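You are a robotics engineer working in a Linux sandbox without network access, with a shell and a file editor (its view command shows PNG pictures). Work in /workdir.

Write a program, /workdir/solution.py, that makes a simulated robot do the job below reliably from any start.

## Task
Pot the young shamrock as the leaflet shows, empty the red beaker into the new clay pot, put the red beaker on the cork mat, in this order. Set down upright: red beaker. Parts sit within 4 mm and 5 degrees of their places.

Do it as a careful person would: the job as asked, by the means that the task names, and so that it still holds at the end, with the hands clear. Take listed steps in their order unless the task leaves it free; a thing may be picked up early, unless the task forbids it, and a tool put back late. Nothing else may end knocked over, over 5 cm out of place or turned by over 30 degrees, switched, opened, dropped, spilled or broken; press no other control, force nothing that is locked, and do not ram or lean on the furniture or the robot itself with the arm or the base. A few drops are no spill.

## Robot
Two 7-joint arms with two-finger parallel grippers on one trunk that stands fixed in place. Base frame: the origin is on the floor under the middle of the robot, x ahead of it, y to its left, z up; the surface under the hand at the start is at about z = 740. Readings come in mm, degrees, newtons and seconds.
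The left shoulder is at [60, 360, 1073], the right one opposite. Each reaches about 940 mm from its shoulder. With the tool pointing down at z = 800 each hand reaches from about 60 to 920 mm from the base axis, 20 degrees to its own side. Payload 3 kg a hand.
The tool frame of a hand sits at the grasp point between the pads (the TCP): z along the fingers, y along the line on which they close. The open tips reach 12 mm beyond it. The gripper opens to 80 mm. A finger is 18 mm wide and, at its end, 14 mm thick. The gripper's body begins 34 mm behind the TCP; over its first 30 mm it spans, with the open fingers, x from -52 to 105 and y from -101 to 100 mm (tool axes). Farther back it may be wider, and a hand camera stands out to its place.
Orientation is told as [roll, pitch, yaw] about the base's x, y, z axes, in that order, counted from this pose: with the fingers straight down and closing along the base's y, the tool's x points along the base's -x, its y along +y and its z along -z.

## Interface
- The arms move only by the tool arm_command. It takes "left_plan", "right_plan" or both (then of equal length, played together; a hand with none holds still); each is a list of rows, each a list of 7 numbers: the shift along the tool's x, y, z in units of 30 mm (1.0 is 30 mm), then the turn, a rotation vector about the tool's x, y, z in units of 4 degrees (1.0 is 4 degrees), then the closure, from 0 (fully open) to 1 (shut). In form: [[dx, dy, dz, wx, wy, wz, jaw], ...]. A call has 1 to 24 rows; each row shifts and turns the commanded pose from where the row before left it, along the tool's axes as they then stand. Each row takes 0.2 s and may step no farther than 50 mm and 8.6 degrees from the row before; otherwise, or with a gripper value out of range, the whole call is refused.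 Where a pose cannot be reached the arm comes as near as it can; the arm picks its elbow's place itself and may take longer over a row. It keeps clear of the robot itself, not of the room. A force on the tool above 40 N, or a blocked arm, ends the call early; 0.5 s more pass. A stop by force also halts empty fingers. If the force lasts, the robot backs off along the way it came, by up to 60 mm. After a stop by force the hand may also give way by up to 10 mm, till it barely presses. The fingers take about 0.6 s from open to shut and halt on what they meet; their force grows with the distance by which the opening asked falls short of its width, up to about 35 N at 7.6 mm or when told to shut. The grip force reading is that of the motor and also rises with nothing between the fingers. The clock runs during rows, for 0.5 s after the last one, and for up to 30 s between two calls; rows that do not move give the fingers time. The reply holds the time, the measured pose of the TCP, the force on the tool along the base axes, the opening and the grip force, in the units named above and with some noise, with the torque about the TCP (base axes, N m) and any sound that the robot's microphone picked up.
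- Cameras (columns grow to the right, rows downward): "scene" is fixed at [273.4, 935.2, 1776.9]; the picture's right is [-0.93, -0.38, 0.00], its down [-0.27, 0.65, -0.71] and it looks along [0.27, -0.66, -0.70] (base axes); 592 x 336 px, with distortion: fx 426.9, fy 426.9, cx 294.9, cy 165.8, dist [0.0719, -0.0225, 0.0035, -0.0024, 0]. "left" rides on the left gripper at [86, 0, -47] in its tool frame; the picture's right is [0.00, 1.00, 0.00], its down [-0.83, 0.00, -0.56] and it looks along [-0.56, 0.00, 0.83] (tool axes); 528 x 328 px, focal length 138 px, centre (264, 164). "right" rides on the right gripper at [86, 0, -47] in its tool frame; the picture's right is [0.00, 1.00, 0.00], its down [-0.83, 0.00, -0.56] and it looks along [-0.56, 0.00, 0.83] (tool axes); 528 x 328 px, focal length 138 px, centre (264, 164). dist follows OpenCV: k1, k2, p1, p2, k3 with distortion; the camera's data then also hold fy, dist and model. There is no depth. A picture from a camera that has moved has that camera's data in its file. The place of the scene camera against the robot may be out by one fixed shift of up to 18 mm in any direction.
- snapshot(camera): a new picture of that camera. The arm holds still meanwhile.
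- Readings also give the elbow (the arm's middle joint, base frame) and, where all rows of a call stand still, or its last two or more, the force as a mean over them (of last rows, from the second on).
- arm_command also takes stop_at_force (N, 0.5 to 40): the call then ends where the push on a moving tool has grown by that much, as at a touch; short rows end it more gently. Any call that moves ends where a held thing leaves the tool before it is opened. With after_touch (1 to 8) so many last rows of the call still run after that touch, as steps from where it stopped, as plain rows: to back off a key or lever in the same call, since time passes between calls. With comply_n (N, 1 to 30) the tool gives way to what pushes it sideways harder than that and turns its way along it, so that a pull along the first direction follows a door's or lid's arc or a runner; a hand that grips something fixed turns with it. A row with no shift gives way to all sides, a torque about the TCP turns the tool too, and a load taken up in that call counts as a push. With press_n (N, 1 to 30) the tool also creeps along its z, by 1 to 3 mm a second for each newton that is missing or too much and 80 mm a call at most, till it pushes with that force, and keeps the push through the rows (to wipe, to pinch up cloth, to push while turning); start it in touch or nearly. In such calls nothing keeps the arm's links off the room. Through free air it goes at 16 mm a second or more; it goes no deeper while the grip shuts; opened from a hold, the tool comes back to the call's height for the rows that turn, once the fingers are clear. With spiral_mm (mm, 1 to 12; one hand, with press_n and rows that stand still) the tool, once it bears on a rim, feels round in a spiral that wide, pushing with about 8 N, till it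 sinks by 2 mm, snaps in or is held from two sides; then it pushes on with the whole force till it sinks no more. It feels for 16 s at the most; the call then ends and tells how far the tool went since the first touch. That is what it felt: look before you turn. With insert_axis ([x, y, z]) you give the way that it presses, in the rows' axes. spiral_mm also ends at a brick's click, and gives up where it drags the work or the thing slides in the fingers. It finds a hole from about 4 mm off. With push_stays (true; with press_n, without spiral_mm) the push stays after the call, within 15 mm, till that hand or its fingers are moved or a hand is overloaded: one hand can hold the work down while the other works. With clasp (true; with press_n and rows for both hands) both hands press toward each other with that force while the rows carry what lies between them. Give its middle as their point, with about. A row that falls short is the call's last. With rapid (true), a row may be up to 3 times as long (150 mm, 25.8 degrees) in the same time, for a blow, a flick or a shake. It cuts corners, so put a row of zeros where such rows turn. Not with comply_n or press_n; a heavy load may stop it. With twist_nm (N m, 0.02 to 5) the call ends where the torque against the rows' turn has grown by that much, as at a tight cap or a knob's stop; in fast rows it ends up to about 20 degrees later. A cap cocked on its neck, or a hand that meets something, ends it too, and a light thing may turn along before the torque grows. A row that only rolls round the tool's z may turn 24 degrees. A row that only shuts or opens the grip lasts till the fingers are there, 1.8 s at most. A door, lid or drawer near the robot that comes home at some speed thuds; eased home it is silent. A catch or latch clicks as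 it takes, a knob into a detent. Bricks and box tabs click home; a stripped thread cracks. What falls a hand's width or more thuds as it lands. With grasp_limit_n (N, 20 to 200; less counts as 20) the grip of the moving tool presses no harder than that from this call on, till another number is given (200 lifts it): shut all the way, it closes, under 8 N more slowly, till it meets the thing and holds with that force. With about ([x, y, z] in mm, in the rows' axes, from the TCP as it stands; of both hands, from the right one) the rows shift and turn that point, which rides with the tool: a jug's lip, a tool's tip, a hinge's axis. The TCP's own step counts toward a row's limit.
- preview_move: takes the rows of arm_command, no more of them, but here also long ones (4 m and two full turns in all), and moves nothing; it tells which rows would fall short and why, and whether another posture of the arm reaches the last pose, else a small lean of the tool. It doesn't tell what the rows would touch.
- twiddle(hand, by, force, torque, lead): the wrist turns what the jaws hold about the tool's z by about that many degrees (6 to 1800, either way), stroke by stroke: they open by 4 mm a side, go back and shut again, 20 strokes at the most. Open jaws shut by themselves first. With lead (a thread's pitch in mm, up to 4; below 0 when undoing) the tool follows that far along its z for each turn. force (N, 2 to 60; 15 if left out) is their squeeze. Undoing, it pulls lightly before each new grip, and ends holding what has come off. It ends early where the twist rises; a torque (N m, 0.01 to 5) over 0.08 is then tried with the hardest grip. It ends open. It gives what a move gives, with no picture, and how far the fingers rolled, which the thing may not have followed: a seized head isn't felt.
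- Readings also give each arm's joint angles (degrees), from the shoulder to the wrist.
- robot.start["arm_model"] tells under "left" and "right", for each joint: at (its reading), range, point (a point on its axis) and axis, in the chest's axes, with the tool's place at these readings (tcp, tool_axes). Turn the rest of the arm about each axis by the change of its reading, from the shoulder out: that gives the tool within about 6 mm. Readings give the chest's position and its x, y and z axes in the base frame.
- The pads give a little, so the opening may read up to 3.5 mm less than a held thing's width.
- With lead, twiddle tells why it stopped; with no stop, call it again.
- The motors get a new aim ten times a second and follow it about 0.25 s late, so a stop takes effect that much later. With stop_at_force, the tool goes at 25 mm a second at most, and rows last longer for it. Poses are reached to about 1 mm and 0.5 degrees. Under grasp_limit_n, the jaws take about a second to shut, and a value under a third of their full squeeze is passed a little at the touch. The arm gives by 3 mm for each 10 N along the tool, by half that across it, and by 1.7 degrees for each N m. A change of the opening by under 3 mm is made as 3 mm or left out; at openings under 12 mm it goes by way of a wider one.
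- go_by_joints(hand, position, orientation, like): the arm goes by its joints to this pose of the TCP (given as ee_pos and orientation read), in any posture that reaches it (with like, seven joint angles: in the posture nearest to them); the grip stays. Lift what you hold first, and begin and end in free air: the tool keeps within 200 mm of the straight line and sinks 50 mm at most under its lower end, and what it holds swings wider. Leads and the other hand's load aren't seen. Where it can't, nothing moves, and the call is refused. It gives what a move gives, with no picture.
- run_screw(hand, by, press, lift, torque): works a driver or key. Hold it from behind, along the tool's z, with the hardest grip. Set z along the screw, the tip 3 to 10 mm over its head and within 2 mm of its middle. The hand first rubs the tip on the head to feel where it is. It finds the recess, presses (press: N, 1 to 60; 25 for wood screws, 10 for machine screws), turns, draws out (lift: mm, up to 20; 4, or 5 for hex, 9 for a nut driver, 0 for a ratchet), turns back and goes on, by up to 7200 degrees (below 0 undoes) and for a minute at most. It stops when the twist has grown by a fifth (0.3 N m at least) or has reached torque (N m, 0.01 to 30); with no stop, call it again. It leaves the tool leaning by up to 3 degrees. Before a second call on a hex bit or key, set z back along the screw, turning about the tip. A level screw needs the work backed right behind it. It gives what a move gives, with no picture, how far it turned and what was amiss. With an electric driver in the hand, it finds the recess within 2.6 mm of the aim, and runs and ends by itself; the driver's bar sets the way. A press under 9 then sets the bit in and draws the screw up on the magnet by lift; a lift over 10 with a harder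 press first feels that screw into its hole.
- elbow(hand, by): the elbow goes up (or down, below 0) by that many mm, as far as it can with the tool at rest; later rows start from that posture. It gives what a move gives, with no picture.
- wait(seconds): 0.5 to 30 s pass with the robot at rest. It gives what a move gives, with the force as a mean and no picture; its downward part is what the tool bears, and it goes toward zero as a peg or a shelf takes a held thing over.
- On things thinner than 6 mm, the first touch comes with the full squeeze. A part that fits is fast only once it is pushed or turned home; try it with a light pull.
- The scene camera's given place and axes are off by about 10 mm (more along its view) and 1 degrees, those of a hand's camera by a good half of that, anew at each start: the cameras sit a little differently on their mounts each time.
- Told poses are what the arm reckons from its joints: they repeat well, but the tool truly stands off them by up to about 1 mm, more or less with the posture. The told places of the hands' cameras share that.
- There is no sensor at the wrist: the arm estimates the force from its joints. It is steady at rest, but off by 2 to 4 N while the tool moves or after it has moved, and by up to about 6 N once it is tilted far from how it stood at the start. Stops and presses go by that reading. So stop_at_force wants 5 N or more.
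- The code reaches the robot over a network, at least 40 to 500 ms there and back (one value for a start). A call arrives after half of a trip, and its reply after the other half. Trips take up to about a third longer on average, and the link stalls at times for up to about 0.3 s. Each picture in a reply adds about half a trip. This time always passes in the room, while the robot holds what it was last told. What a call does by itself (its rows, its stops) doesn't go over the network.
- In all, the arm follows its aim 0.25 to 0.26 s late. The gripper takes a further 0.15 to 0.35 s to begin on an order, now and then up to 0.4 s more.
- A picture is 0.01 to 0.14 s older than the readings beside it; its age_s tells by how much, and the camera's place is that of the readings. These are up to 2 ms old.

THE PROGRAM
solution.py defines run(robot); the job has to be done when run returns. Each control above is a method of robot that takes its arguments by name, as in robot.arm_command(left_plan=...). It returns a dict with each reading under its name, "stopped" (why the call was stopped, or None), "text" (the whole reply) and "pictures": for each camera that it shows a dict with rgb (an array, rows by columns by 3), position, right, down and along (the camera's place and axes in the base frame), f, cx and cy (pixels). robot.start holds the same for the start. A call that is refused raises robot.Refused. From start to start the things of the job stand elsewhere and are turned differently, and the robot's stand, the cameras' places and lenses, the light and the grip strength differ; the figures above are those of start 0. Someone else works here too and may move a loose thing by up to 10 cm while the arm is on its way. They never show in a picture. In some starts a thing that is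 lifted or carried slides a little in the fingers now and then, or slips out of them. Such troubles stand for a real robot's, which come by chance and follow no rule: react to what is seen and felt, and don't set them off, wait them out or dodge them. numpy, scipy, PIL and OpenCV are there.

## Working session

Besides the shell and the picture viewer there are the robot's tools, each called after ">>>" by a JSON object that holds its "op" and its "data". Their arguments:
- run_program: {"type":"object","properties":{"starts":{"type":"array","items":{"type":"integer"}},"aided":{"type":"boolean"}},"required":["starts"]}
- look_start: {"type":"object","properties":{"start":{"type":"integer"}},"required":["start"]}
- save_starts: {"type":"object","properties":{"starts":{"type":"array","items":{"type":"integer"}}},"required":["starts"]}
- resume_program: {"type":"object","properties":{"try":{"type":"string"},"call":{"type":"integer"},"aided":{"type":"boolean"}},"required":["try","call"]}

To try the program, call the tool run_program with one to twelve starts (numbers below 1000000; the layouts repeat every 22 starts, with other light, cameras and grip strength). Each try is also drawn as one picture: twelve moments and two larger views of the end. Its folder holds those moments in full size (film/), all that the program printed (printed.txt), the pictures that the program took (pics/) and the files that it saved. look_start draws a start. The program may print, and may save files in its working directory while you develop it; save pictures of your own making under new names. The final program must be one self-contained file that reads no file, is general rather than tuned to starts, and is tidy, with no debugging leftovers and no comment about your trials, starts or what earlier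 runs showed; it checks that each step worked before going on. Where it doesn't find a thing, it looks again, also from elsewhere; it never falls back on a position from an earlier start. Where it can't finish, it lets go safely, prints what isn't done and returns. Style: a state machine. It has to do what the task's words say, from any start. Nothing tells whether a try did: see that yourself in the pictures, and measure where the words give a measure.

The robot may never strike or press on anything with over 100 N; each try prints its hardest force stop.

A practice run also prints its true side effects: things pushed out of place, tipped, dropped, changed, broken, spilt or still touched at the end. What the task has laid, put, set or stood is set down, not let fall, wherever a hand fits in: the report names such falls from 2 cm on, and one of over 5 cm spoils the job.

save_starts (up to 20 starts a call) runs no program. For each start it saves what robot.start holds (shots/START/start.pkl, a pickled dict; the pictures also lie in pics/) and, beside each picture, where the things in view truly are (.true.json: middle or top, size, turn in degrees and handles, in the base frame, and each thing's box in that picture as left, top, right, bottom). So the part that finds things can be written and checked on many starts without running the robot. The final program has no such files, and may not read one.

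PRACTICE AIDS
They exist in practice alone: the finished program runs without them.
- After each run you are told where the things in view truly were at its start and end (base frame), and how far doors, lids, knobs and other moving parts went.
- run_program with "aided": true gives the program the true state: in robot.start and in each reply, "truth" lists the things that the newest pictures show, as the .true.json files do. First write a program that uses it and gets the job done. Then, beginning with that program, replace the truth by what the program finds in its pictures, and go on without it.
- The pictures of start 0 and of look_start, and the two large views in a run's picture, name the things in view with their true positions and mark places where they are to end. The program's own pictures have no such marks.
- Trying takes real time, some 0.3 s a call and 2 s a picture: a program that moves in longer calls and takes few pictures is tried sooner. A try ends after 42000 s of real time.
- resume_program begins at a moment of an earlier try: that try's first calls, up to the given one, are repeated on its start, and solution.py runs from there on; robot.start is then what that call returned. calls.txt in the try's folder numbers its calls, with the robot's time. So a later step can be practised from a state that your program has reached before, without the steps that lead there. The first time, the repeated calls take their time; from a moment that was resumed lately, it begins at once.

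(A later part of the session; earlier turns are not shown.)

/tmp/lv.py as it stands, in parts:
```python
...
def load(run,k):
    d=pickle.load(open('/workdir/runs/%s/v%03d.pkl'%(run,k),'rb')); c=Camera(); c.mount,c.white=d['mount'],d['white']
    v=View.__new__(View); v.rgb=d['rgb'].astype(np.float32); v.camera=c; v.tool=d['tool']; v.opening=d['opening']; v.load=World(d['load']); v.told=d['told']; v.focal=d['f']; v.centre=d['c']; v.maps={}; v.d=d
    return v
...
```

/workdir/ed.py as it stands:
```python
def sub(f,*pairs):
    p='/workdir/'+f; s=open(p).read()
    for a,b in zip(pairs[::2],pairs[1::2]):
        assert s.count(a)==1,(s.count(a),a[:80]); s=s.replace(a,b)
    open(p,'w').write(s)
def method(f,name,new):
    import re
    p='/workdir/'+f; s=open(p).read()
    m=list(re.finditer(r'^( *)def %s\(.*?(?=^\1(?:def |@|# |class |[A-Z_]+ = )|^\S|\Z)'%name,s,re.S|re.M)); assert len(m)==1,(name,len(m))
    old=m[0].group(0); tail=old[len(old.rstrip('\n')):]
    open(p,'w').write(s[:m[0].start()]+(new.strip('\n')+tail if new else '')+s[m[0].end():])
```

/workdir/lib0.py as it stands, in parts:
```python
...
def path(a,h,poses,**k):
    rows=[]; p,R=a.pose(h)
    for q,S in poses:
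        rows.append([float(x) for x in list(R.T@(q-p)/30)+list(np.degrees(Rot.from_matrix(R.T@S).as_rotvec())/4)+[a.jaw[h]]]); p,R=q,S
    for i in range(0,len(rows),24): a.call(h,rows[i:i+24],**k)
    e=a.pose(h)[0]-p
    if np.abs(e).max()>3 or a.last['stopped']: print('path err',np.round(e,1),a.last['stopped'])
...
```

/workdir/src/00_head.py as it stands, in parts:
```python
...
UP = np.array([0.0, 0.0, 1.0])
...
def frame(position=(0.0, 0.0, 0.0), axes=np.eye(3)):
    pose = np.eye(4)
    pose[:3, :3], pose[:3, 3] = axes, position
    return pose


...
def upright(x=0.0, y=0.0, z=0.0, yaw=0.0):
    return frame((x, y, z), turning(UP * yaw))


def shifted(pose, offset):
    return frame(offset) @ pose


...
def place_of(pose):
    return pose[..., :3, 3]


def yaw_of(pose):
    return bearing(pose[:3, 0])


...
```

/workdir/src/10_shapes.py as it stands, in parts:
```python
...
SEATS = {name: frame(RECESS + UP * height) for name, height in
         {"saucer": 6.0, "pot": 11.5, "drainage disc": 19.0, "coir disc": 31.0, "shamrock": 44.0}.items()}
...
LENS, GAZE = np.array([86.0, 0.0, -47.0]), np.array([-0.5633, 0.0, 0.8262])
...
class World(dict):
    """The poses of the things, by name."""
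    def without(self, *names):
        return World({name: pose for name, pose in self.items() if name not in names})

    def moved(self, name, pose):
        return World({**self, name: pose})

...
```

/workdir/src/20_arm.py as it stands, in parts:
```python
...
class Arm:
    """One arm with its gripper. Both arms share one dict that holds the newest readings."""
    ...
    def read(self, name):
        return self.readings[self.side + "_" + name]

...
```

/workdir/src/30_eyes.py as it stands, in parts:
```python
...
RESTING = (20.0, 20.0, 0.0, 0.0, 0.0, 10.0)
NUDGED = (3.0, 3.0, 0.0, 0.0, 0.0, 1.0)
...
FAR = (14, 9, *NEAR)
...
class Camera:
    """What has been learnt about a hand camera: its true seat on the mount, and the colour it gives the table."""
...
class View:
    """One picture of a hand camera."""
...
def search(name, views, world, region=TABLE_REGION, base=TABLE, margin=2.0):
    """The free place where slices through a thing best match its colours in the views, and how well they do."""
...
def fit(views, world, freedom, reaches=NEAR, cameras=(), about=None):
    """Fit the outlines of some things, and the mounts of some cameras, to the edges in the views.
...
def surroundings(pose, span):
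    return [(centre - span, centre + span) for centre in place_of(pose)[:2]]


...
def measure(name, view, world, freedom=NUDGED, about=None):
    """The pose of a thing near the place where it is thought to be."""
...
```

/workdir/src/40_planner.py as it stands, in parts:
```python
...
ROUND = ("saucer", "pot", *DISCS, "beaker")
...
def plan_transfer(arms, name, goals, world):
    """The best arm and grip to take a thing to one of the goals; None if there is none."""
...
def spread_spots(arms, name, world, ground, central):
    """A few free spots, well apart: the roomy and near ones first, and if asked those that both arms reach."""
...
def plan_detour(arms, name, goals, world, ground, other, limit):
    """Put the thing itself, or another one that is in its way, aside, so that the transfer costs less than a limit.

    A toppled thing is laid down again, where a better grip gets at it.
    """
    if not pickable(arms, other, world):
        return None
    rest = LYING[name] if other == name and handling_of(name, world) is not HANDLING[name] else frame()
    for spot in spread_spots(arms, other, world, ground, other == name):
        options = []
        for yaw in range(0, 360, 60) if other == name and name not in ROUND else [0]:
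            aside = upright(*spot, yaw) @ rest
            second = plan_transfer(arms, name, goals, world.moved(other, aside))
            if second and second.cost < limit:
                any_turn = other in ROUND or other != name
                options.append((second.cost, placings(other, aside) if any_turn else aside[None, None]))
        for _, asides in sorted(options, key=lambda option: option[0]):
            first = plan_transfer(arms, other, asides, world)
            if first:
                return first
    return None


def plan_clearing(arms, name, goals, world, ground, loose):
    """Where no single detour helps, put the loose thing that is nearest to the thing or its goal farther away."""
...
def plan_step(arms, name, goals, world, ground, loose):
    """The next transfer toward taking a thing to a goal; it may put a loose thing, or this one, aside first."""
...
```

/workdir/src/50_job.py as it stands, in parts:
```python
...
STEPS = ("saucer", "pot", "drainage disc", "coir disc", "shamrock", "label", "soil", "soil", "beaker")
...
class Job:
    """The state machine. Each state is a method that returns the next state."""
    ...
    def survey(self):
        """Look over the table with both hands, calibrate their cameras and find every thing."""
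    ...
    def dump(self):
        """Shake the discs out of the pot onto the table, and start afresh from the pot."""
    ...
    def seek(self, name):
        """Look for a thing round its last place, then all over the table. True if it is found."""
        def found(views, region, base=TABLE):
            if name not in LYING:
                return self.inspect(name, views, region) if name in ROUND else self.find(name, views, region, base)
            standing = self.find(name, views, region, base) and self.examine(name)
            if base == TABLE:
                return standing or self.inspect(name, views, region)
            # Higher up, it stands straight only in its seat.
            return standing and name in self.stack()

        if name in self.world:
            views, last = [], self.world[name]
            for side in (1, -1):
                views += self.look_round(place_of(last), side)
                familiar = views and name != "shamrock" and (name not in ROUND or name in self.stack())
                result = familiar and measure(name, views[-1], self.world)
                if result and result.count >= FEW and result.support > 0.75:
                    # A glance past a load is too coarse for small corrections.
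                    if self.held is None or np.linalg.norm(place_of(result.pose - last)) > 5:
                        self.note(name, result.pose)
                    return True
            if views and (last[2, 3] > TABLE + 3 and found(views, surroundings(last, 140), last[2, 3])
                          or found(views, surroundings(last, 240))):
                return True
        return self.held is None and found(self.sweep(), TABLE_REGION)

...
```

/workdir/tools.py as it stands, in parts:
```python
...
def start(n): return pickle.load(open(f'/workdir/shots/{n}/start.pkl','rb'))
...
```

View /workdir/tmp/a.png

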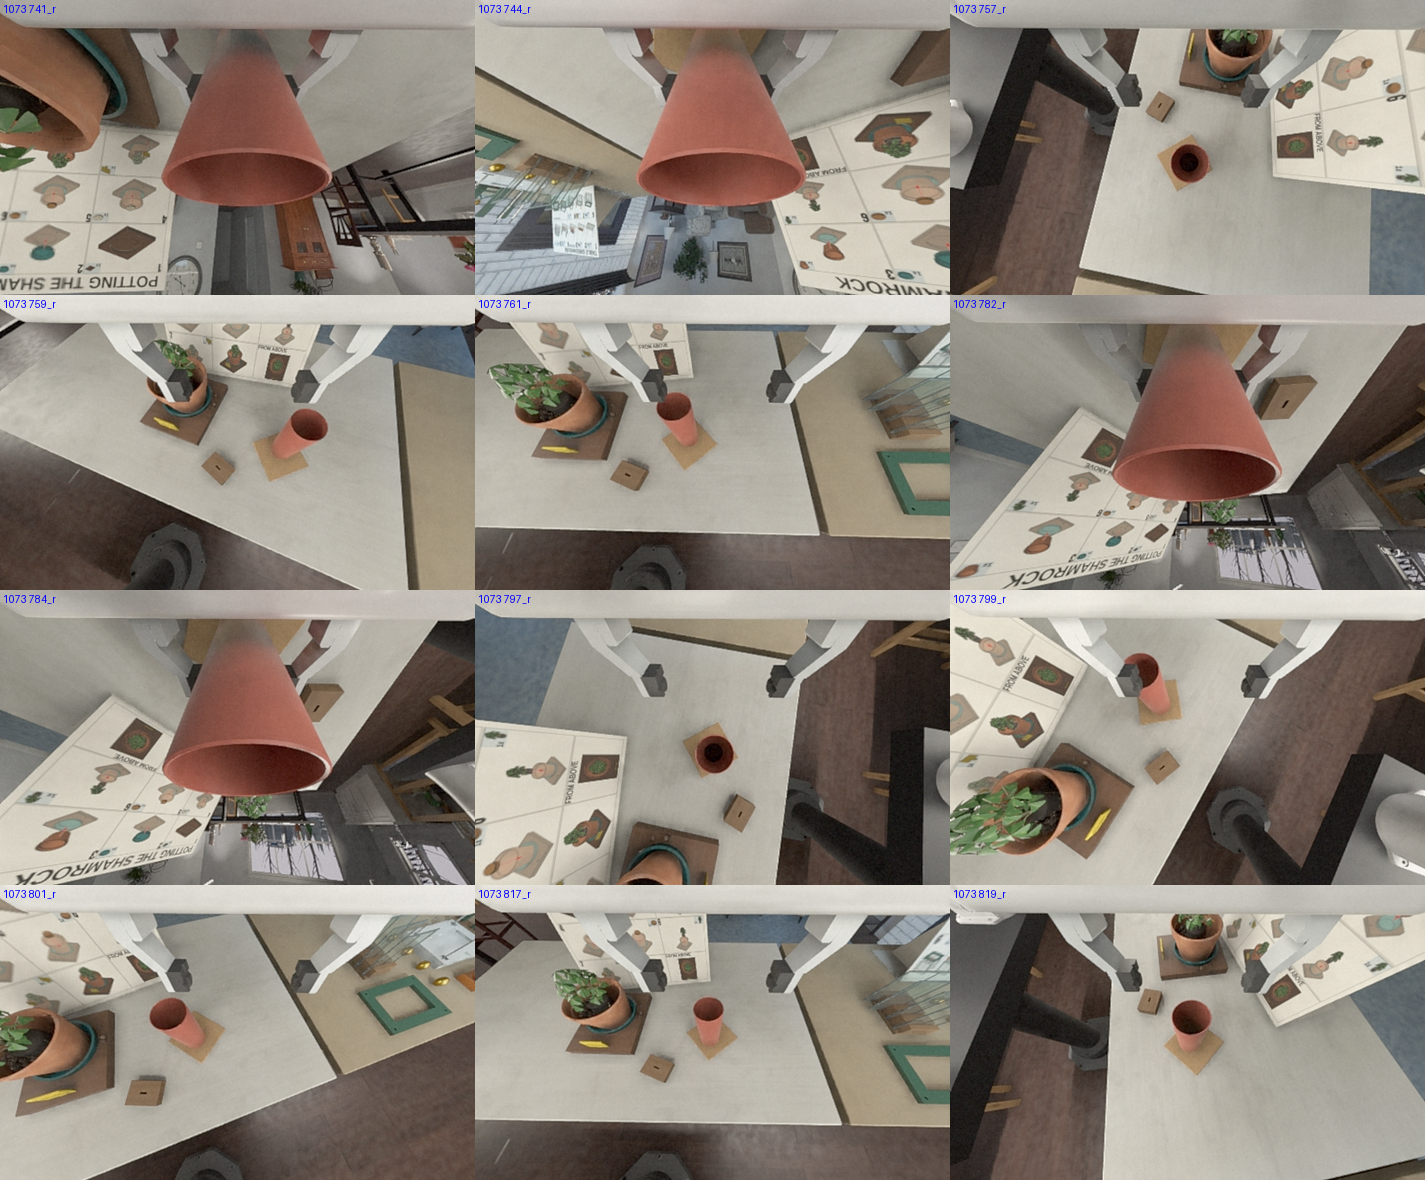

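```bash
cd /workdir; sed -n 40,250p src/30_eyes.py; cat runs/185_start1073/pics/757_right.json; ls /tmp/*.py | tr '\n' ' '
```

```text
    "coir disc": ([("coir disc", 12)], [0]),
    "block": ([("block", 21)], range(0, 180, 8)),
}
TABLE_REGION = ((500.0, 1130.0), (-660.0, 660.0))
LEAFLET_REGION = ((840.0, 1200.0), (-660.0, 660.0))

# How far a fit may shift and turn a pose along and about its own axes.
RESTING = (20.0, 20.0, 0.0, 0.0, 0.0, 10.0)
NUDGED = (3.0, 3.0, 0.0, 0.0, 0.0, 1.0)
TUMBLED = (20.0, 20.0, 20.0, 20.0, 20.0, 0.0)
MOUNTED = (4.0, 4.0, 8.0, 0.6, 0.6, 0.6)

# How many pixels from an outline its edges are looked for, round by round.
NEAR = (6, 4, 2, 1.5)
FAR = (14, 9, *NEAR)
WIDE = (32, 22, *FAR)

# The radius of the shamrock's leaves as seen from straight above, all the way round from its x axis.
FOLIAGE = (43.1, 43.4, 46.0, 49.2, 44.6, 36.5, 39.9, 44.7, 44.6, 46.8, 49.2, 47.0, 42.3, 37.9, 41.2, 41.6, 42.9, 44.0,
           46.4, 43.3, 39.9, 41.7, 42.3, 43.6, 46.8, 47.5, 44.5, 37.7, 38.1, 42.9, 42.4, 43.5, 45.0, 48.4, 40.5, 40.4)

# Heights above the shamrock's foot: of its lowest leaf, of its widest part, and of the camera that looks down on it.
LOWEST_LEAF, FOLIAGE_HEIGHT, FOLIAGE_EYE = 38.0, 80.0, 240.0

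# The holes in the drainage disc, and the height at which the beaker's brim shows from just above it.
HOLES = np.vstack([ring(0, 0, 1), ring(16, 0, 6)])
BRIM = 140.4

# A measured pose, the share of what was looked at that bears it out, and how many points of it were in sight.
Fit = namedtuple("Fit", "pose support count")
SURE, GONE, FEW = 0.55, 0.3, 40

# How near to a camera an edge is still of use, and the weight of a fit's first guess against the edges.
NEAREST, PRIOR = 30.0, 10.0


class Camera:
    """What has been learnt about a hand camera: its true seat on the mount, and the colour it gives the table."""

    def __init__(self):
        self.mount, self.white = np.eye(4), None


class View:
    """One picture of a hand camera."""

    def __init__(self, picture, camera, tool, opening, load=None):
        self.rgb, self.camera, self.tool, self.opening = picture["rgb"].astype(np.float32), camera, tool, opening
        self.load = load or World()
        self.told = frame(apply(tool, LENS[None])[0], np.column_stack([picture[k] for k in ("right", "down", "along")]))
        self.focal, self.centre = picture["f"], np.array([picture["cx"], picture["cy"]]) - 0.5
        self.maps = {}

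    @property
    def eye(self):
        return place_of(self.told @ self.camera.mount)

    def project(self, points, mount=None):
        """The pixels of points; those behind the camera land far outside of the picture."""
        pose = self.told @ (self.camera.mount if mount is None else mount)
        local = (points - place_of(pose)) @ pose[:3, :3]
        return np.clip(local[..., :2] / np.maximum(local[..., 2:], 1e-3) * self.focal + self.centre, -2e4, 2e4)

    def likeness(self, colour, softness=1.0):
        """How much each pixel looks like a colour, from 0 to 1."""
        if (colour, softness) not in self.maps:
            rgb = cv2.GaussianBlur(self.rgb, (0, 0), 0.6) / self.camera.white
            red, green, blue = np.moveaxis(np.log(rgb + 0.02), -1, 0)
            hue = (np.degrees(np.arctan2(green - blue, red - green)) + 90) % 360 - 90
            features = hue, np.hypot(green - blue, red - green), np.log(rgb.mean(axis=-1) + 0.02)
            result = np.ones_like(hue)
            for feature, (low, high), soft in zip(features, COLOURS[colour], (5.0, 0.008 + 0.12 * features[1], 0.2)):
                result *= np.clip(0.5 + np.minimum(feature - low, high - feature) / (soft * softness), 0.0, 1.0)
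            self.maps[colour, softness] = result.astype(np.float32)
        return self.maps[colour, softness]

    def unhidden(self, margin, subject=None):
        """1 where the own gripper, grown by a margin, and its load, unless that is the subject, hide nothing."""
        mask = np.ones(self.rgb.shape[:2], np.float32)
        solids = [apply(self.tool, corners(np.array(box) + (-margin, margin)))
                  for box in fingers(self.opening) + [((-20, 20), (-100, 100), (-40, -34))]]
        solids += [apply(pose, SHAPES[name].skin) for name, pose in self.load.without(subject).items()]
        for solid in solids:
            cv2.fillConvexPoly(mask, cv2.convexHull(np.rint(self.project(solid)).astype(np.int32)), 0.0)
        return mask

    @staticmethod
    def sample(image, pixels):
        return map_coordinates(image, [pixels[..., 1], pixels[..., 0]], order=1)

    def in_sight(self, points, world):
        """Whether no thing stands between each point and the camera."""
        lengths = np.minimum(np.arange(3.0, 300.0, 3.0), np.linalg.norm(self.eye - points, axis=1)[:, None])
        rays = points[:, None] + unit(self.eye - points)[:, None] * lengths[..., None]
        return world.distance(rays, 2.0, table=False).min(axis=1, initial=2.0) > 0.5

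    def shown(self, points, world):
        """The pixels of those points that nothing hides."""
        pixels = self.project(points)
        return pixels[(self.sample(self.unhidden(2), pixels) > 0.99) & self.in_sight(points, world)]

    def outline(self, name, pose, world):
        """Points of a thing on its outline, as far as nothing hides them, with their pixels and outward normals."""
        unhidden = cv2.erode(self.unhidden(1.5, name), np.ones((3, 3)), borderValue=0)
        parts, polygons = [(np.zeros((0, 3)), np.zeros((0, 2)))], []
        for hull in SHAPES[name].hulls:
            hull = hull[apply(inverse(self.told) @ pose, hull)[:, 2] > NEAREST / 3]
            if len(hull) < 4:
                continue
            pixels = self.project(apply(pose, hull)).astype(np.float32)
            loop = cv2.convexHull(pixels, returnPoints=False)[:, 0]
            loop = np.append(loop, loop[0])
            shares = np.linspace(0, 1, 32, endpoint=False)[:, None, None]
            points = (hull[loop[:-1]] * (1 - shares) + hull[loop[1:]] * shares).swapaxes(0, 1).reshape(-1, 3)
            steps = np.repeat(np.diff(pixels[loop], axis=0), len(shares), axis=0)
            track = self.project(apply(pose, points)).clip(0, unhidden.shape[::-1])
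            walked = np.concatenate([[0.0], np.cumsum(np.linalg.norm(np.diff(track, axis=0), axis=1) + 1e-6)])
            marks = np.arange(0.5, walked[-1], max(1.5, walked[-1] / 250))
            points = np.column_stack([np.interp(marks, walked, axis) for axis in points.T])
            parts.append((points, unit(steps[np.searchsorted(walked, marks) - 1][:, ::-1] * (1, -1))))
            polygons.append(pixels[loop])
        points, normals = (np.vstack(column) for column in zip(*parts))
        placed = apply(pose, points)
        pixels = self.project(placed)
        free = np.minimum(*(self.sample(unhidden, pixels + side * normals) for side in (3, -3))) > 0.99
        free &= apply(inverse(self.told), placed)[:, 2] > NEAREST
        free &= (points[:, 2] < LOWEST_LEAF) | (name != "shamrock")
        for polygon in polygons if len(polygons) > 1 else []:
            free &= np.array([cv2.pointPolygonTest(polygon, tuple(p), False) < 0 for p in pixels + normals], bool)
        free[free] = self.in_sight(placed[free], world.without(name))
        return points[free], pixels[free], normals[free]

    def edges(self, colour, pixels, normals, reach):
        """How far along each normal the colour ends, and where such an edge was found."""
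        steps = np.arange(-reach - 3, reach + 3.01, 0.25)
        line = pixels[:, None] + steps[:, None] * normals[:, None]
        rgb = np.stack([self.sample(self.rgb[..., c], line) for c in range(3)], axis=-1)
        rgb = 3 * rgb - 2 * self.camera.white * np.mean(rgb / self.camera.white, axis=-1, keepdims=True)
        tones = TONES.get(colour, {colour: 1, "leaflet": -0.5})
        inner = np.minimum(1.0, sum(share * self.likeness(tone, 6) for tone, share in tones.items()))
        like = np.cumsum(self.sample(inner, line), axis=1)
        contrast = np.linalg.norm(rgb[:, 15:-9] - rgb[:, 9:-15], axis=-1)
        ending = (like[:, 9:-15] - like[:, :-24] - like[:, 24:] + like[:, 15:-9]) / 9
        peak = np.zeros(contrast.shape, bool)
        peak[:, 1:-1] = (contrast[:, 1:-1] >= contrast[:, :-2]) & (contrast[:, 1:-1] >= contrast[:, 2:])
        score = peak * (contrast > 4) * (ending > 0.05) * ending * contrast
        score *= 1 - 0.4 * (steps[12:-12] / reach) ** 2
        best = score.argmax(axis=1).clip(1, score.shape[1] - 2)
        before, top, after = (np.take_along_axis(contrast, best[:, None] + k, axis=1)[:, 0] for k in (-1, 0, 1))
        fraction = np.clip(0.5 * (before - after) / np.minimum(before - 2 * top + after, -1e-6), -1, 1)
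        return steps[best + 12] + 0.25 * fraction, score.max(axis=1, initial=0.0) > 0


def grid_of(region, cell):
    return np.stack(np.meshgrid(*(np.arange(low, high, cell) for low, high in region), indexing="ij"), axis=-1)


def raised(grid, z):
    return np.concatenate([grid, np.full(grid.shape[:-1] + (1,), float(z))], axis=-1)


def learn_white(views):
    """The table top is the commonest pale colour at the table's height."""
    points = raised(grid_of(((540, 900), (-500, 500)), 8), TABLE).reshape(-1, 3)
    samples = []
    for view in views:
        pixels = view.project(points)
        pixels = pixels[view.sample(view.unhidden(12), pixels) > 0.99]
        samples.append(np.column_stack([view.sample(view.rgb[..., c], pixels) for c in range(3)]))
    samples = np.vstack(samples)
    white = np.median(samples, axis=0)
    for _ in range(3):
        white = np.median(samples[np.ptp(np.log((samples + 2) / white), axis=1) < 0.08], axis=0)
    return white


def search(name, views, world, region=TABLE_REGION, base=TABLE, margin=2.0):
    """The free place where slices through a thing best match its colours in the views, and how well they do."""
    slices, yaws = SEARCHES[name]
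    shape, cell = SHAPES[name], 8.0 if name == "leaflet" else 3.0
    grid = grid_of(region, cell)
    half = int(shape.radius / cell) + 8
    local = grid_of([(-half * cell, (half + 0.5) * cell)] * 2, cell)
    scores = np.zeros((len(yaws),) + grid.shape[:2], np.float32)
    for colour, height in slices:
        points = raised(grid, base + height)
        total, weight = np.zeros(grid.shape[:2], np.float32), np.zeros(grid.shape[:2], np.float32)
        for view in views:
            pixels = view.project(points).astype(np.float32)
            trust = cv2.remap(view.unhidden(margin), pixels, None, cv2.INTER_LINEAR)
            trust *= (300 / np.linalg.norm(points - view.eye, axis=-1)) ** 2
            total += trust * cv2.remap(view.likeness(colour), pixels, None, cv2.INTER_LINEAR)
            weight += trust
        plan = total / (weight + 0.05)
        for score, yaw in zip(scores, yaws):
            section = raised(local, height) @ turning(UP * yaw)
            solid = shape.distance(section) < cell * 0.6
            inside = cv2.fillConvexPoly(np.zeros(solid.shape, np.uint8), cv2.convexHull(
                cv2.findNonZero(solid.astype(np.uint8))), 1)
            gap = cv2.distanceTransform(1 - inside, cv2.DIST_L2, 3)
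            around = (gap > 1.5) & (gap < 5)
            if name == "leaflet":
                # Only the ends of a board tell it from what lies before and behind it.
                around &= np.abs(section[..., 0]) > 215
                inside[np.abs(section[..., 0]) < 165] = 0
            kernel = inside / inside.sum() - 0.7 * around / around.sum()
            score += cv2.filter2D(plan, -1, kernel.astype(np.float32), borderType=cv2.BORDER_CONSTANT) / len(slices)
    scores[:, world.without(name, "mat", "block").distance(raised(grid, base + 10), 30.0, table=False) < 8] = 0
    turn, row, column = np.unravel_index(scores.argmax(), scores.shape)
    return upright(*grid[row, column], base, yaws[turn]), float(scores.max())

{"position": [730.0, -317.9, 1075.5], "right": [-0.9852, -0.1716, -0.0005], "down": [-0.1707, 0.9793, 0.1091], "along": [-0.0183, 0.1076, -0.994], "f": 138.4, "cx": 264.0, "cy": 164.0, "age_s": 0.014}/tmp/a1.py /tmp/b1.py /tmp/b2.py /tmp/b3.py /tmp/b9.py /tmp/ba.py /tmp/ba2.py /tmp/back.py /tmp/bg.py /tmp/bk.py /tmp/bk0.py /tmp/bk1.py /tmp/bk2.py /tmp/bk3.py /tmp/br.py /tmp/br2.py /tmp/br3.py /tmp/c1.py /tmp/c5.py /tmp/c6.py /tmp/cov.py /tmp/cov2.py /tmp/covl.py /tmp/cr.py /tmp/cr2.py /tmp/cr3.py /tmp/cs.py /tmp/d1.py /tmp/d338.py /tmp/d338b.py /tmp/d338c.py /tmp/d5.py /tmp/d6.py /tmp/dbg.py /tmp/dl.py /tmp/dp.py /tmp/e.py /tmp/e1.py /tmp/e2.py /tmp/e3.py /tmp/e4.py /tmp/e5.py /tmp/e6.py /tmp/ev.py /tmp/f1.py /tmp/f5.py /tmp/f6.py /tmp/film.py /tmp/fin.py /tmp/fl.py /tmp/floors.py /tmp/ft.py /tmp/ft2.py /tmp/ft3.py /tmp/ft4.py /tmp/ft5.py /tmp/ft6.py /tmp/g1.py /tmp/g2.py /tmp/g3.py /tmp/g4.py /tmp/g5.py /tmp/g6.py /tmp/g7.py /tmp/gap.py /tmp/gap2.py /tmp/h1.py /tmp/h2.py /tmp/h3.py /tmp/h4.py /tmp/heap.py /tmp/j3.py /tmp/j4.py /tmp/k1.py /tmp/k2.py /tmp/keep.py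 /tmp/l8.py /tmp/lay.py /tmp/line.py /tmp/lips.py /tmp/lips2.py /tmp/lv.py /tmp/m1.py /tmp/mc.py /tmp/mem.py /tmp/model.py /tmp/nu.py /tmp/nu2.py /tmp/nu3.py /tmp/nu4.py /tmp/nu5.py /tmp/nu6.py /tmp/off.py /tmp/p1.py /tmp/p2.py /tmp/p3.py /tmp/p4.py /tmp/p5.py /tmp/p6.py /tmp/pc.py /tmp/pl.py /tmp/pl1.py /tmp/pl2.py /tmp/pl3.py /tmp/pl4.py /tmp/pm.py /tmp/pn.py /tmp/pn2.py /tmp/pn3.py /tmp/pn4.py /tmp/pn5.py /tmp/ps.py /tmp/ps2.py /tmp/ps3.py /tmp/pv.py /tmp/pw.py /tmp/pw2.py /tmp/pw3.py /tmp/pw4.py /tmp/pw5.py /tmp/pw6.py /tmp/q.py /tmp/q1.py /tmp/q2.py /tmp/r.py /tmp/r1.py /tmp/r1024.py /tmp/r1024b.py /tmp/r166.py /tmp/r168.py /tmp/r168b.py /tmp/r3.py /tmp/r4.py /tmp/rel.py /tmp/rel_b.py /tmp/rn.py /tmp/rs.py /tmp/rw.py /tmp/s6.py /tmp/s7.py /tmp/sag.py /tmp/sag2.py /tmp/sd.py /tmp/sheet.py /tmp/sl.py /tmp/so.py /tmp/so2.py /tmp/st1.py /tmp/st11.py /tmp/st11h.py /tmp/st2.py /tmp/st51.py /tmp/st6.py /tmp/st8h.py /tmp/sum.py /tmp/survey_tail.py /tmp/sv.py /tmp/t.py /tmp/t1.py /tmp/t2.py /tmp/t3.py /tmp/t4.py /tmp/t5.py /tmp/t6.py /tmp/tail.py /tmp/tb.py /tmp/tb2.py /tmp/tl.py /tmp/top.py /tmp/tp.py /tmp/tq.py /tmp/unused.py /tmp/v.py /tmp/v0.py /tmp/v1.py /tmp/v2.py /tmp/v3.py /tmp/v4.py /tmp/v5.py /tmp/va.py /tmp/vb.py /tmp/vc.py /tmp/vd.py /tmp/ve.py /tmp/vf.py /tmp/vg.py /tmp/vl.py /tmp/wb.py /tmp/wk.py /tmp/x_a.py /tmp/x_arm.py /tmp/x_b.py /tmp/x_d.py /tmp/x_drop.py /tmp/x_f.py /tmp/x_l.py /tmp/x_n.py /tmp/x_n_full.py /tmp/x_n_rel.py /tmp/x_p.py /tmp/x_plant.py /tmp/x_plant0.py /tmp/x_pour.py /tmp/x_q.py /tmp/x_r.py /tmp/x_rel.py /tmp/x_rel2.py /tmp/x_rel3.py /tmp/x_s.py /tmp/x_slip.py /tmp/x_t.py /tmp/x_w.py /tmp/x_watch.py /tmp/z1.py /tmp/z2.py /tmp/z3.py 
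```

```bash
cd /workdir; cat /tmp/r1024.py | head -40; echo ------; cat /tmp/r166.py | head -40; grep -n "LENS\|GAZE" src/00_head.py src/10_shapes.py
```

```text
exec(open('/tmp/pl.py').read())
import pickle
rd=dict(start(12)); st=pickle.load(open('/workdir/runs/137_start1024/state.pkl','rb'))
for k,v in st.items():
    if k.startswith(('right_','left_','chest')): rd[k]=v
arm=Arm(None,'right',rd); arm.closure=1.0
print(np.degrees(arm.chain.low).round(),np.degrees(arm.chain.high).round())
d0=pickle.load(open('/workdir/runs/136_start1024/v011.pkl','rb')); ground=ground_of(World(d0['world']))
d=pickle.load(open('/workdir/runs/136_start1024/v067.pkl','rb')); W=World(d['world'])
for k,p in W.items(): print(k,place_of(p).round(1),round(yaw_of(p)))
held=inverse(HANDLING['beaker'].grips[0].tool); s=arm.pose@held
print('start',place_of(s),yaw_of(s),tilt_of(s))
print('fk',place_of(arm.chain.forward(arm.joints[None])[0][0]))
print('clear',arm.chain.clearance(arm.joints[None],W.without('beaker')),'strain',arm.chain.strain(arm.joints[None],.3))
for k in W: print(k,arm.chain.clearance(arm.joints[None],World({k:W[k]})).round(1),end='; ')
W2=W.moved('beaker',s)
spots=list(spread_spots([arm],'beaker',W2,ground,False)); print(np.round(spots))
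goals=np.concatenate([spins(frame(sp))[:,None] for sp in spots])
grip=inverse(s)@arm.pose
for G in (goals,pourings(W)):
    costs,joints,G=assess_goals(arm,'beaker',G,grip,W)
    print('finite',np.isfinite(costs).sum())
    costs+=posture_change(joints,arm.joints)+np.linalg.norm(place_of(G[:,0]-s),axis=1)/100
    for k in np.argsort(costs)[:24]:
        if np.isfinite(costs[k]): print(k,round(costs[k],1),place_of(G[k,0]).round(),round(yaw_of(G[k,0])),np.degrees(joints[k]).round(),bool(deliver(arm,arm.joints,'beaker',s,G[k],grip,W)))
------
exec(open('/tmp/pl.py').read())
import pickle,time
d=pickle.load(open('/workdir/runs/166_start1044/v010.pkl','rb'))
src=open('/tmp/x_f.py').read(); exec(src[:src.index('def HOOK')])
arms=arms_of(0); W=World(d['world']); W[K]=levelled(true_pose(d['raw']))
t0=time.time(); T=plan_righting(arms,W,ground_of(W),['beaker']); print(time.time()-t0, T and (T.cost,T.name,T.arm.side,np.round(T.goals[0,0],2)))
st=free_placings(arms,K,W,ground_of(W)); ly=st@LYING; ly=ly[ly[:,0,0,2]<-.3]; print(st.shape,ly.shape,np.unique(np.round(place_of(st[:,0])),axis=0).tolist())
for a in arms:
  for i,g in enumerate(RIGHTING.grips):
    c,j=assess_picks(a,K,W[K][None],g.tool,W)
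    if np.isfinite(c[0]):
        tool=W[K]@g.tool; b=backed(tool,STANDOFF)
        cs=assess_goals(a,K,st,g.tool,W)[0]; cl,_,G=assess_goals(a,K,ly,g.tool,W)
        print(a.side,i,c,np.isfinite(cs).sum(),np.isfinite(cl).sum(),passable(a,j[0],[tool,b,aloft(b)],W.without(K)) is not None,[bool(deliver(a,j[0],K,W[K],G[k],g.tool,W)) for k in np.argsort(cl)[:8]])
src/10_shapes.py:93:LENS, GAZE = np.array([86.0, 0.0, -47.0]), np.array([-0.5633, 0.0, 0.8262])
```

```bash
cd /workdir; cat /tmp/pl.py | head -40; cat > /tmp/ua.py <<'EOF'
# offline views of an unaided run
exec(open('/tmp/lv.py').read())
import json
from PIL import Image
def uview(run,k,cams,opening=80):
    f=glob.glob('/workdir/runs/%s/pics/%03d_*.png'%(run,k))[0]; side=f.split('_')[-1][:-4]
    p=json.load(open(f[:-4]+'.json')); p['rgb']=np.array(Image.open(f).convert('RGB'))
    y=np.array(p['right']); al=np.array(p['along']); dn=np.array(p['down'])
    x=-0.8262*dn-0.5633*al; z=-0.5633*dn+0.8262*al
    R=Rotation.from_matrix(np.column_stack([x,y,z])).as_matrix()
    v=View(p,cams[side],frame(np.array(p['position'])-R@LENS,R),opening); v.side=side; return v
def usurvey(run):
    cams={'left':Camera(),'right':Camera()}
    ks=sorted(int(f.split('/')[-1][:3]) for f in glob.glob('/workdir/runs/%s/pics/*.png'%run)); ks=[k for k in ks if k>0][:10]
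    views=[uview(run,k,cams) for k in ks]
    j=Job.__new__(Job); j.world=World(); j.cameras=cams; j.sweep=lambda:views; j.examine=lambda *a:True; j.doubted=set(); j.alarms=Counter(); j.todo=list(STEPS); j.held=None; j.name=None
    j.seek=lambda n:False
    j.survey(); return j,cams,views
EOF
cat > /tmp/m73.py <<'EOF'
exec(open('/tmp/ua.py').read())
run='185_start1073'
j,cams,views=usurvey(run)
for k,p in j.world.items(): print(k,place_of(p).round(1),round(yaw_of(p)))
pickle.dump((dict(j.world),{s:(c.mount,c.white) for s,c in cams.items()},j.ground),open('/tmp/s1073.pkl','wb'))
mat=j.world['mat']
for ks in ((757,),(759,),(761,),(757,759,761),(797,),(799,),(801,),(797,799,801)):
    V=[uview(run,k,cams) for k in ks]
    W=World({'mat':mat,'beaker':shifted(mat,UP*5)})
    b=fit(V,W,{'beaker':RESTING},FAR)['beaker']; W['beaker']=b.pose
    m=fit(V,W,{'mat':RESTING},FAR)['mat']; n=measure('mat',V[0],W)
    print(ks,'beaker',place_of(b.pose).round(1),'%.2f'%b.support,'mat',place_of(m.pose).round(1),round(yaw_of(m.pose)),'%.2f/%d'%(m.support,m.count),'nudged',place_of(n.pose).round(1),'%.2f/%d'%(n.support,n.count),'search',[(place_of(p).round(),round(yaw_of(p)),round(s,2)) for p,s in [search('mat',V,W,surroundings(mat,240))]])
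EOF
python3 /tmp/m73.py
```

```text
import glob,sys,time,os; sys.path.insert(0,'/workdir')
for m in sorted(glob.glob('/workdir/src/*.py')): exec(open(m).read())
from tools import *
tilt_of=lambda p:np.degrees(np.arccos(np.clip(p[2,2],-1,1)))
KEY={'drain':'drainage disc','coir':'coir disc','plant':'shamrock'}
def layout(n):
    W=World()
    for k,t in truth(n).items():
        if k in NAMES:
            k=KEY.get(NAMES[k],NAMES[k]); P=upright(t['centre'][0],t['centre'][1],t['foot_top_z'][0],t['yaw'])
            W[k]=P@frame((0,-96.5,0)) if k=='leaflet' else P
    W['block']=shifted(W['label'],-7*UP)
    return W
import pickle
for f in surveys():
    n=int(f.split('start')[1].split('/')[0])%22
EXTRA={}
if os.path.exists('/workdir/tmp/extra.pkl'): EXTRA=pickle.load(open('/workdir/tmp/extra.pkl','rb'))
else:
    for f in surveys():
        n=int(f.split('start')[1].split('/')[0])%22; T=true_of(pickle.load(open(f,'rb')))
        EXTRA[n]={k:T[k] for k in ('mat','leaflet') if k in T}
    pickle.dump(EXTRA,open('/workdir/tmp/extra.pkl','wb'))
def full(n):
    W=layout(n)
    for k,t in EXTRA.get(n,{}).items():
        P=upright(t['centre'][0],t['centre'][1],740,t['yaw']); W[k]=P@frame((0,-96.5,0)) if k=='leaflet' else P
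    W.setdefault('leaflet',upright(max(925,max(p[0,3]+SHAPES[k].radius*.8 for k,p in W.items() if abs(p[1,3])<250)+20),0,740,-90))
    if 'mat' not in W:
        for y in range(-380,-600,-10):
            if W.distance(np.array([[620,y,750.]]),200,table=False)[0]>90: break
        W['mat']=upright(620,y,740,0)
    return W
def arms_of(n):
    rd=start(n); return [Arm(None,s,rd) for s in ('left','right')]
def ground_of(W): return cv2.convexHull(np.vstack([apply(p,SHAPES[k].skin) for k,p in W.items()])[:,:2].astype(np.float32))
saucer [648.4 227.4 740. ] 0
pot [866.4 310.9 740. ] 0
beaker [572.4 -20.3 740. ] 0
stand [769.3 -22.8 740. ] -91
mat [ 730.2 -318.1  740. ] 35
shamrock [ 824. -156.  740.] 0
block [ 627.6 -185.6  740. ] -110
label [ 627.6 -185.6  747. ] -110
leaflet [911.7 -98.7 740. ] -83
coir disc [775.  153.2 740. ] 0
drainage disc [642.3 467.  740. ] 0
(757,) beaker [ 731.3 -319.5  745. ] 0.95 mat [ 720.3 -321.   740. ] 41 0.99/91 nudged [ 730. -318.  740.] 0.22/107 search [(array([ 700., -333.,  740.]), 30, 0.14)]
(759,) beaker [ 731.3 -318.8  745. ] 0.98 mat [ 719.8 -320.2  740. ] 40 1.00/98 nudged [ 729.3 -318.1  740. ] 0.33/95 search [(array([ 697., -312.,  740.]), 65, 0.35)]
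(761,) beaker [ 730.8 -317.8  745. ] 0.97 mat [ 719.8 -319.8  740. ] 41 0.98/95 nudged [ 729.8 -317.6  740. ] 0.31/93 search [(array([ 697., -327.,  740.]), 25, 0.38)]
(757, 759, 761) beaker [ 731.1 -318.6  745. ] 0.91 mat [ 719.8 -320.3  740. ] 41 0.99/286 nudged [ 729.9 -317.9  740. ] 0.27/109 search [(array([ 697., -327.,  740.]), 25, 0.29)]
(797,) beaker [ 718.5 -316.7  745. ] 0.63 mat [ 728.1 -322.8  740. ] 39 0.97/96 nudged [ 729.6 -318.4  740. ] 0.57/93 search [(array([ 748., -342.,  740.]), 0, 0.17)]
(799,) beaker [ 718.  -316.7  745. ] 0.97 mat [ 728.1 -322.9  740. ] 39 1.00/87 nudged [ 730.  -318.6  740. ] 0.36/87 search [(array([ 697., -288.,  740.]), 45, 0.2)]
(801,) beaker [ 717.6 -316.6  745. ] 0.97 mat [ 728.3 -323.   740. ] 40 1.00/95 nudged [ 730.3 -318.6  740. ] 0.47/95 search [(array([ 703., -348.,  740.]), 45, 0.27)]
(797, 799, 801) beaker [ 717.9 -316.7  745. ] 0.85 mat [ 728.2 -322.9  740. ] 40 0.98/278 nudged [ 729.6 -318.4  740. ] 0.57/91 search [(array([ 700., -348.,  740.]), 45, 0.17)]
```

```bash
cd /workdir; echo; grep -h "MOVED mat" runs/1[0-8]*_start*/log.txt | cut -c1-150 | tail -20; echo; grep "SEEN beaker" runs/1[2-8]*_start*/log.txt | awk '{print $1,$5,$7}' | sed 's/runs\///;s/\/log.txt:[0-9.]*//' | tr '\n' ';' | cut -c1-2500
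```

```text
85:143: half-leg looks in pour, AIMS beaker 3.0; 139 unaided 1028-1039 = 10/12 (1028 beaker 4.5 off mat middle, 1033 plant 4.4 after beaker slid 21mm in 2nd pour)

327.6 #58    MOVED mat [729.0, -318.0, 743.0] [-8. -9.  0.] yaw 3.0 tilt 0 arm_command tcp [-55. 268. 325.] -> [-15. 150. 340.]

120_start333 7.6 (-6.6,-4.6);120_start333 0.7 (-0.9,-0.5);120_start334 0.6 (1.1,0.9);120_start335 1.9 (1.4,0.1);120_start336 1.3 (0.0,-1.0);121_start337 6.7 (-0.1,-7.0);121_start337 1.8 (0.0,1.0);121_start338 5.1 (4.5,-2.4);121_start338 1.5 (1.0,-0.3);121_start339 2.7 (-0.1,2.2);121_start340 7.5 (-4.6,-4.4);121_start340 7.9 (-5.6,-4.5);121_start340 1.9 (1.9,1.2);124_start341 1.6 (-1.0,-0.1);124_start342 0.1 (0.5,-0.9);124_start343 1.2 (0.0,0.0);125_start344 6.0 (3.9,-4.1);125_start344 5.9 (2.9,-4.1);125_start344 2.8 (-1.9,2.1);125_start346 7.5 (0.6,-7.2);125_start346 2.0 (-1.7,1.0);125_start347 1.7 (-0.3,-2.2);125_start348 0.9 (1.1,0.9);125_start349 2.3 (1.3,-1.8);125_start350 6.1 (3.3,6.5);125_start350 1.7 (-1.0,0.2);125_start351 0.2 (0.0,0.0);132_start1004 1.6 (-1.0,1.0);132_start1005 1.3 (-0.1,-1.0);132_start1013 8.1 (0.8,-8.6);132_start1013 1.8 (0.9,-0.5);132_start1014 1.5 (1.4,-0.0);133_start1004 2.0 (-1.0,-1.0);133_start1013 10.4 (10.6,4.3);133_start1013 2.3 (1.9,1.2);133_start327 5.5 (5.4,-2.1);133_start327 11.0 (6.5,-8.0);133_start327 1.3 (1.0,0.2);133_start334 4.6 (-0.2,-4.0);133_start334 14.6 (3.2,-15.2);133_start334 0.6 (1.0,-0.1);133_start337 4.8 (2.9,-3.1);133_start337 1.4 (0.0,0.0);133_start338 4.4 (4.8,-1.5);133_start338 7.3 (0.1,7.3);133_start338 1.8 (0.3,1.0);133_start344 3.0 (-0.9,3.0);133_start350 5.3 (4.9,-1.0);133_start350 1.7 (0.2,1.0);134_start1004 1.6 (0.0,1.0);134_start1013 3.8 (-1.1,-4.0);134_start327 2.5 (2.1,-0.6);134_start350 2.3 (2.3,1.6);134_start371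 2.3 (2.1,-0.6);134_start372 4.5 (1.7,3.7);134_start372 2.1 (0.4,2.0);134_start373 3.8 (1.8,-2.2);134_start374 5.3 (2.4,-4.4);134_start374 1.1 (0.0,0.0);134_start382 9.4 (6.5,-6.2);134_start382 1.1 (-0.7,1.2);134_start426 0.3 (-0.3,-1.0);136_start1024 0.5 (0.0,0.0);138_start1024 3.3 (-2.3,2.1);143_start1004 3.9 (-2.9,2.1);143_start1004 1.4 (0.1,2.0);143_start1013 2.5 (2.7,0.7);143_start1024 6.4 (3.4,4.2);143_start1024 8.3 (-0.8,7.6);143_start1024 0.3 (-0.9,-0.5);143_start1028 3.8 (4.4,-2.4);143_start1028 5.2 (3.3,3.9);143_start1028 1.4 (-0.9,0.5);143_start1033 2.8 (2.8,-2.3);143_start344 2.2 (-1.0,0.0);143_start372 6.6 (4.1,5.3);143_start372 1.1 (-1.0,0.2);143_start382 6.6 (-1.1,6.6);143_start382 8.8 (6.8,-5.2);143_start382 0.5 (0.0,0.0);143_start426 0.7 (-0.3,-1.0);144_start338 1.1 (1.0,-0.3);144_start382 1.6 (-1.9,0.6);144_start404 2.0 (2.2,0.4);144_start426 1.6 (-1.9,0.6);144_start448 1.4 (0.7,-1.2);144_start470 0.8 (0.0,0.0);156_start1028 2.6 (1.0,1.7);156_start1044 2.4 (3.0,0
```

```bash
cd /workdir; cat > /tmp/m75.py <<'EOF'
exec(open('/tmp/ua.py').read())
from tools import start
import time
run='185_start1075'
j,cams,views=usurvey(run)
for k,p in j.world.items(): print(k,place_of(p).round(1),round(yaw_of(p)))
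W=j.world; ground=j.ground
pickle.dump((dict(W),ground),open('/tmp/s1075.pkl','wb'))
rd=start(19); arms=[Arm(None,s,rd) for s in ('left','right')]
for k in ('saucer','pot','drainage disc','coir disc','shamrock'): W[k]=W['stand']@SEATS[k]
W['shamrock']=upright(769,46,784,106); W['pot']=upright(768,45,752)
goals=(W['stand']@SEATS['label'])[None,None]
for b in ((754,-204),(720,-200),(720.5,-199.5),(721,-199),(719,-201),(722,-200),(720,-198)):
    W['beaker']=upright(*b,740); t0=time.time()
    d=plan_transfer(arms,'label',goals,W); T=plan_step(arms,'label',goals,W,ground,['beaker'])
    print(b,'direct',d and (round(d.cost,1),d.arm.side),'plan',T and (T.name,T.arm.side,round(T.cost,1),place_of(T.goals[0,0]).round()),'%.0fs'%(time.time()-t0))
f=plan_transfer(arms,'label',goals,W.without('beaker')); print('freed',f.cost,f.arm.side)
EOF
python3 /tmp/m75.py
```

```text
saucer [581.7 286.6 740. ] 0
pot [803.  272.9 740. ] 0
beaker [ 755.2 -204.1  740. ] 0
stand [767.4  31.2 740. ] -2
mat [ 778.6 -385.1  740. ] -10
shamrock [ 878.7 -241.5  740. ] 0
block [616.5 -66.8 740. ] -73
label [616.5 -66.8 747. ] -73
leaflet [951.7  62.  740. ] -77
coir disc [920.8 423.1 740. ] 0
drainage disc [567. 471. 740.] 0
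(754, -204) direct None plan ('beaker', 'right', np.float64(2.5), array([ 680., -220.,  740.])) 1s
(720, -200) direct None plan ('beaker', 'right', np.float64(2.4), array([ 660., -200.,  740.])) 1s
(720.5, -199.5) direct None plan ('beaker', 'right', np.float64(2.4), array([ 660., -200.,  740.])) 1s
(721, -199) direct None plan ('beaker', 'right', np.float64(2.4), array([ 660., -200.,  740.])) 1s
(719, -201) direct (np.float64(10.0), 'right') plan ('label', 'right', np.float64(10.0), array([764., -56., 747.])) 0s
(722, -200) direct None plan ('beaker', 'right', np.float64(2.4), array([ 660., -200.,  740.])) 1s
(720, -198) direct None plan ('beaker', 'right', np.float64(2.4), array([ 660., -200.,  740.])) 1s
freed 9.387204625763452 right
```

```bash
cd /workdir; python3 - <<'EOF'
import sys
sys.path.insert(0,'/workdir')
from ed import *
sub('src/40_planner.py','''    for spot in spread_spots(arms, other, world, ground, other == name):
        options = []
        for yaw in range(0, 360, 60) if other == name and name not in ROUND else [0]:
            aside = upright(*spot, yaw) @ rest
            second = plan_transfer(arms, name, goals, world.moved(other, aside))
            if second and second.cost < limit:
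                any_turn = other in ROUND or other != name
                options''','''    any_turn = other in ROUND or other != name
    for spot in spread_spots(arms, other, world, ground, other == name):
        if any_turn and np.linalg.norm(spot - place_of(world[other])) < 30:
            continue
        options = []
        for yaw in [0] if any_turn else range(0, 360, 60):
            aside = upright(*spot, yaw) @ rest
            second = plan_transfer(arms, name, goals, world.moved(other, aside))
            if second and second.cost < limit:
                options''')
sub('src/50_job.py','''                result = familiar and measure(name, views[-1], self.world)
''','''                # No search finds the mat under the beaker, so its outline is looked for farther round.
                result = familiar and measure(name, views[-1], self.world, RESTING if name == "mat" else NUDGED)
''')
EOF
f=$(grep -l "MOVED mat" runs/*/log.txt); echo $f; for g in $f; do grep -B12 -A12 "MOVED mat" $g | grep -v confirm | cut -c1-170; done | head -50; echo; grep -h "REL beak" runs/1[2-8]*_start*/log.txt | awk '{d=sqrt(($12-$8)^2+($13-$9)^2); n++; if(d>3)k++; if(d>8)m++} END{print n,k,m}'
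```

```text
runs/178_start1051/log.txt
283.1 #31 examine v9 coir disc True s1.00/97 e(-0.8,-0.6,0.0) 
283.1 #31 SEEN coir disc 0.4 seen (-0.5,-0.7) TRUEMISS (-1.3,-1.0) z771 tilt0 yaw -91
283.1 #31 choose == shamrock: shamrock right grip0 cost3  (0s cpu)
306.0 #46 weigh_up v14 True o34.9 priore(-4.7,2.2,1.0 y10 t0/2) s0.80/74 e(-0.5,0.1,-0.1 y10 t1/2) 
306.0 #46 grasp open 34.9 -> carry intool [ 3.3 -3.   1.5] 
313.0 #49 SLIP f0.69 from z866 went 194 [774.0, -267.0, 768.0] TRUEMISS (243.9,-6.7) z725 tilt76
313.0 #49 carry -> recover 
327.6 #58    MOVED mat [729.0, -318.0, 743.0] [-8. -9.  0.] yaw 3.0 tilt 0 arm_command tcp [-55. 268. 325.] -> [-15. 150. 340.]
327.6 #59 find v16 shamrock False 0.13 s0.39/59 e(-20.5,60.8,84.5 y59 t0/76) 
327.6 #59 find v16 shamrock False 0.26 s0.48/48 e(31.9,21.2,-5.0 y59 t0/76) 
336.3 #65 inspect v19 INSPECT shamrock True s0.92/12629 e(-1.8,0.1,-6.1 y-16 t75/76) 
336.3 #65 seek v19 shamrock True e(-1.8,0.1,-6.1 y-16 t75/76) 
336.3 #65 choose == shamrock: shamrock right grip107 cost9 ASIDE [ 820. -200.  740.] (4s cpu)
363.6 #82 weigh_up v25 True o68.7 priore(-12.0,-4.1,-8.8 y-13 t75/79) s0.03/38 e(1.8,-0.6,-27.1 y-13 t75/79) 
363.6 #82 grasp open 68.7 -> carry intool [-2.  -0.6 -4.1] 

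185 47 12
```

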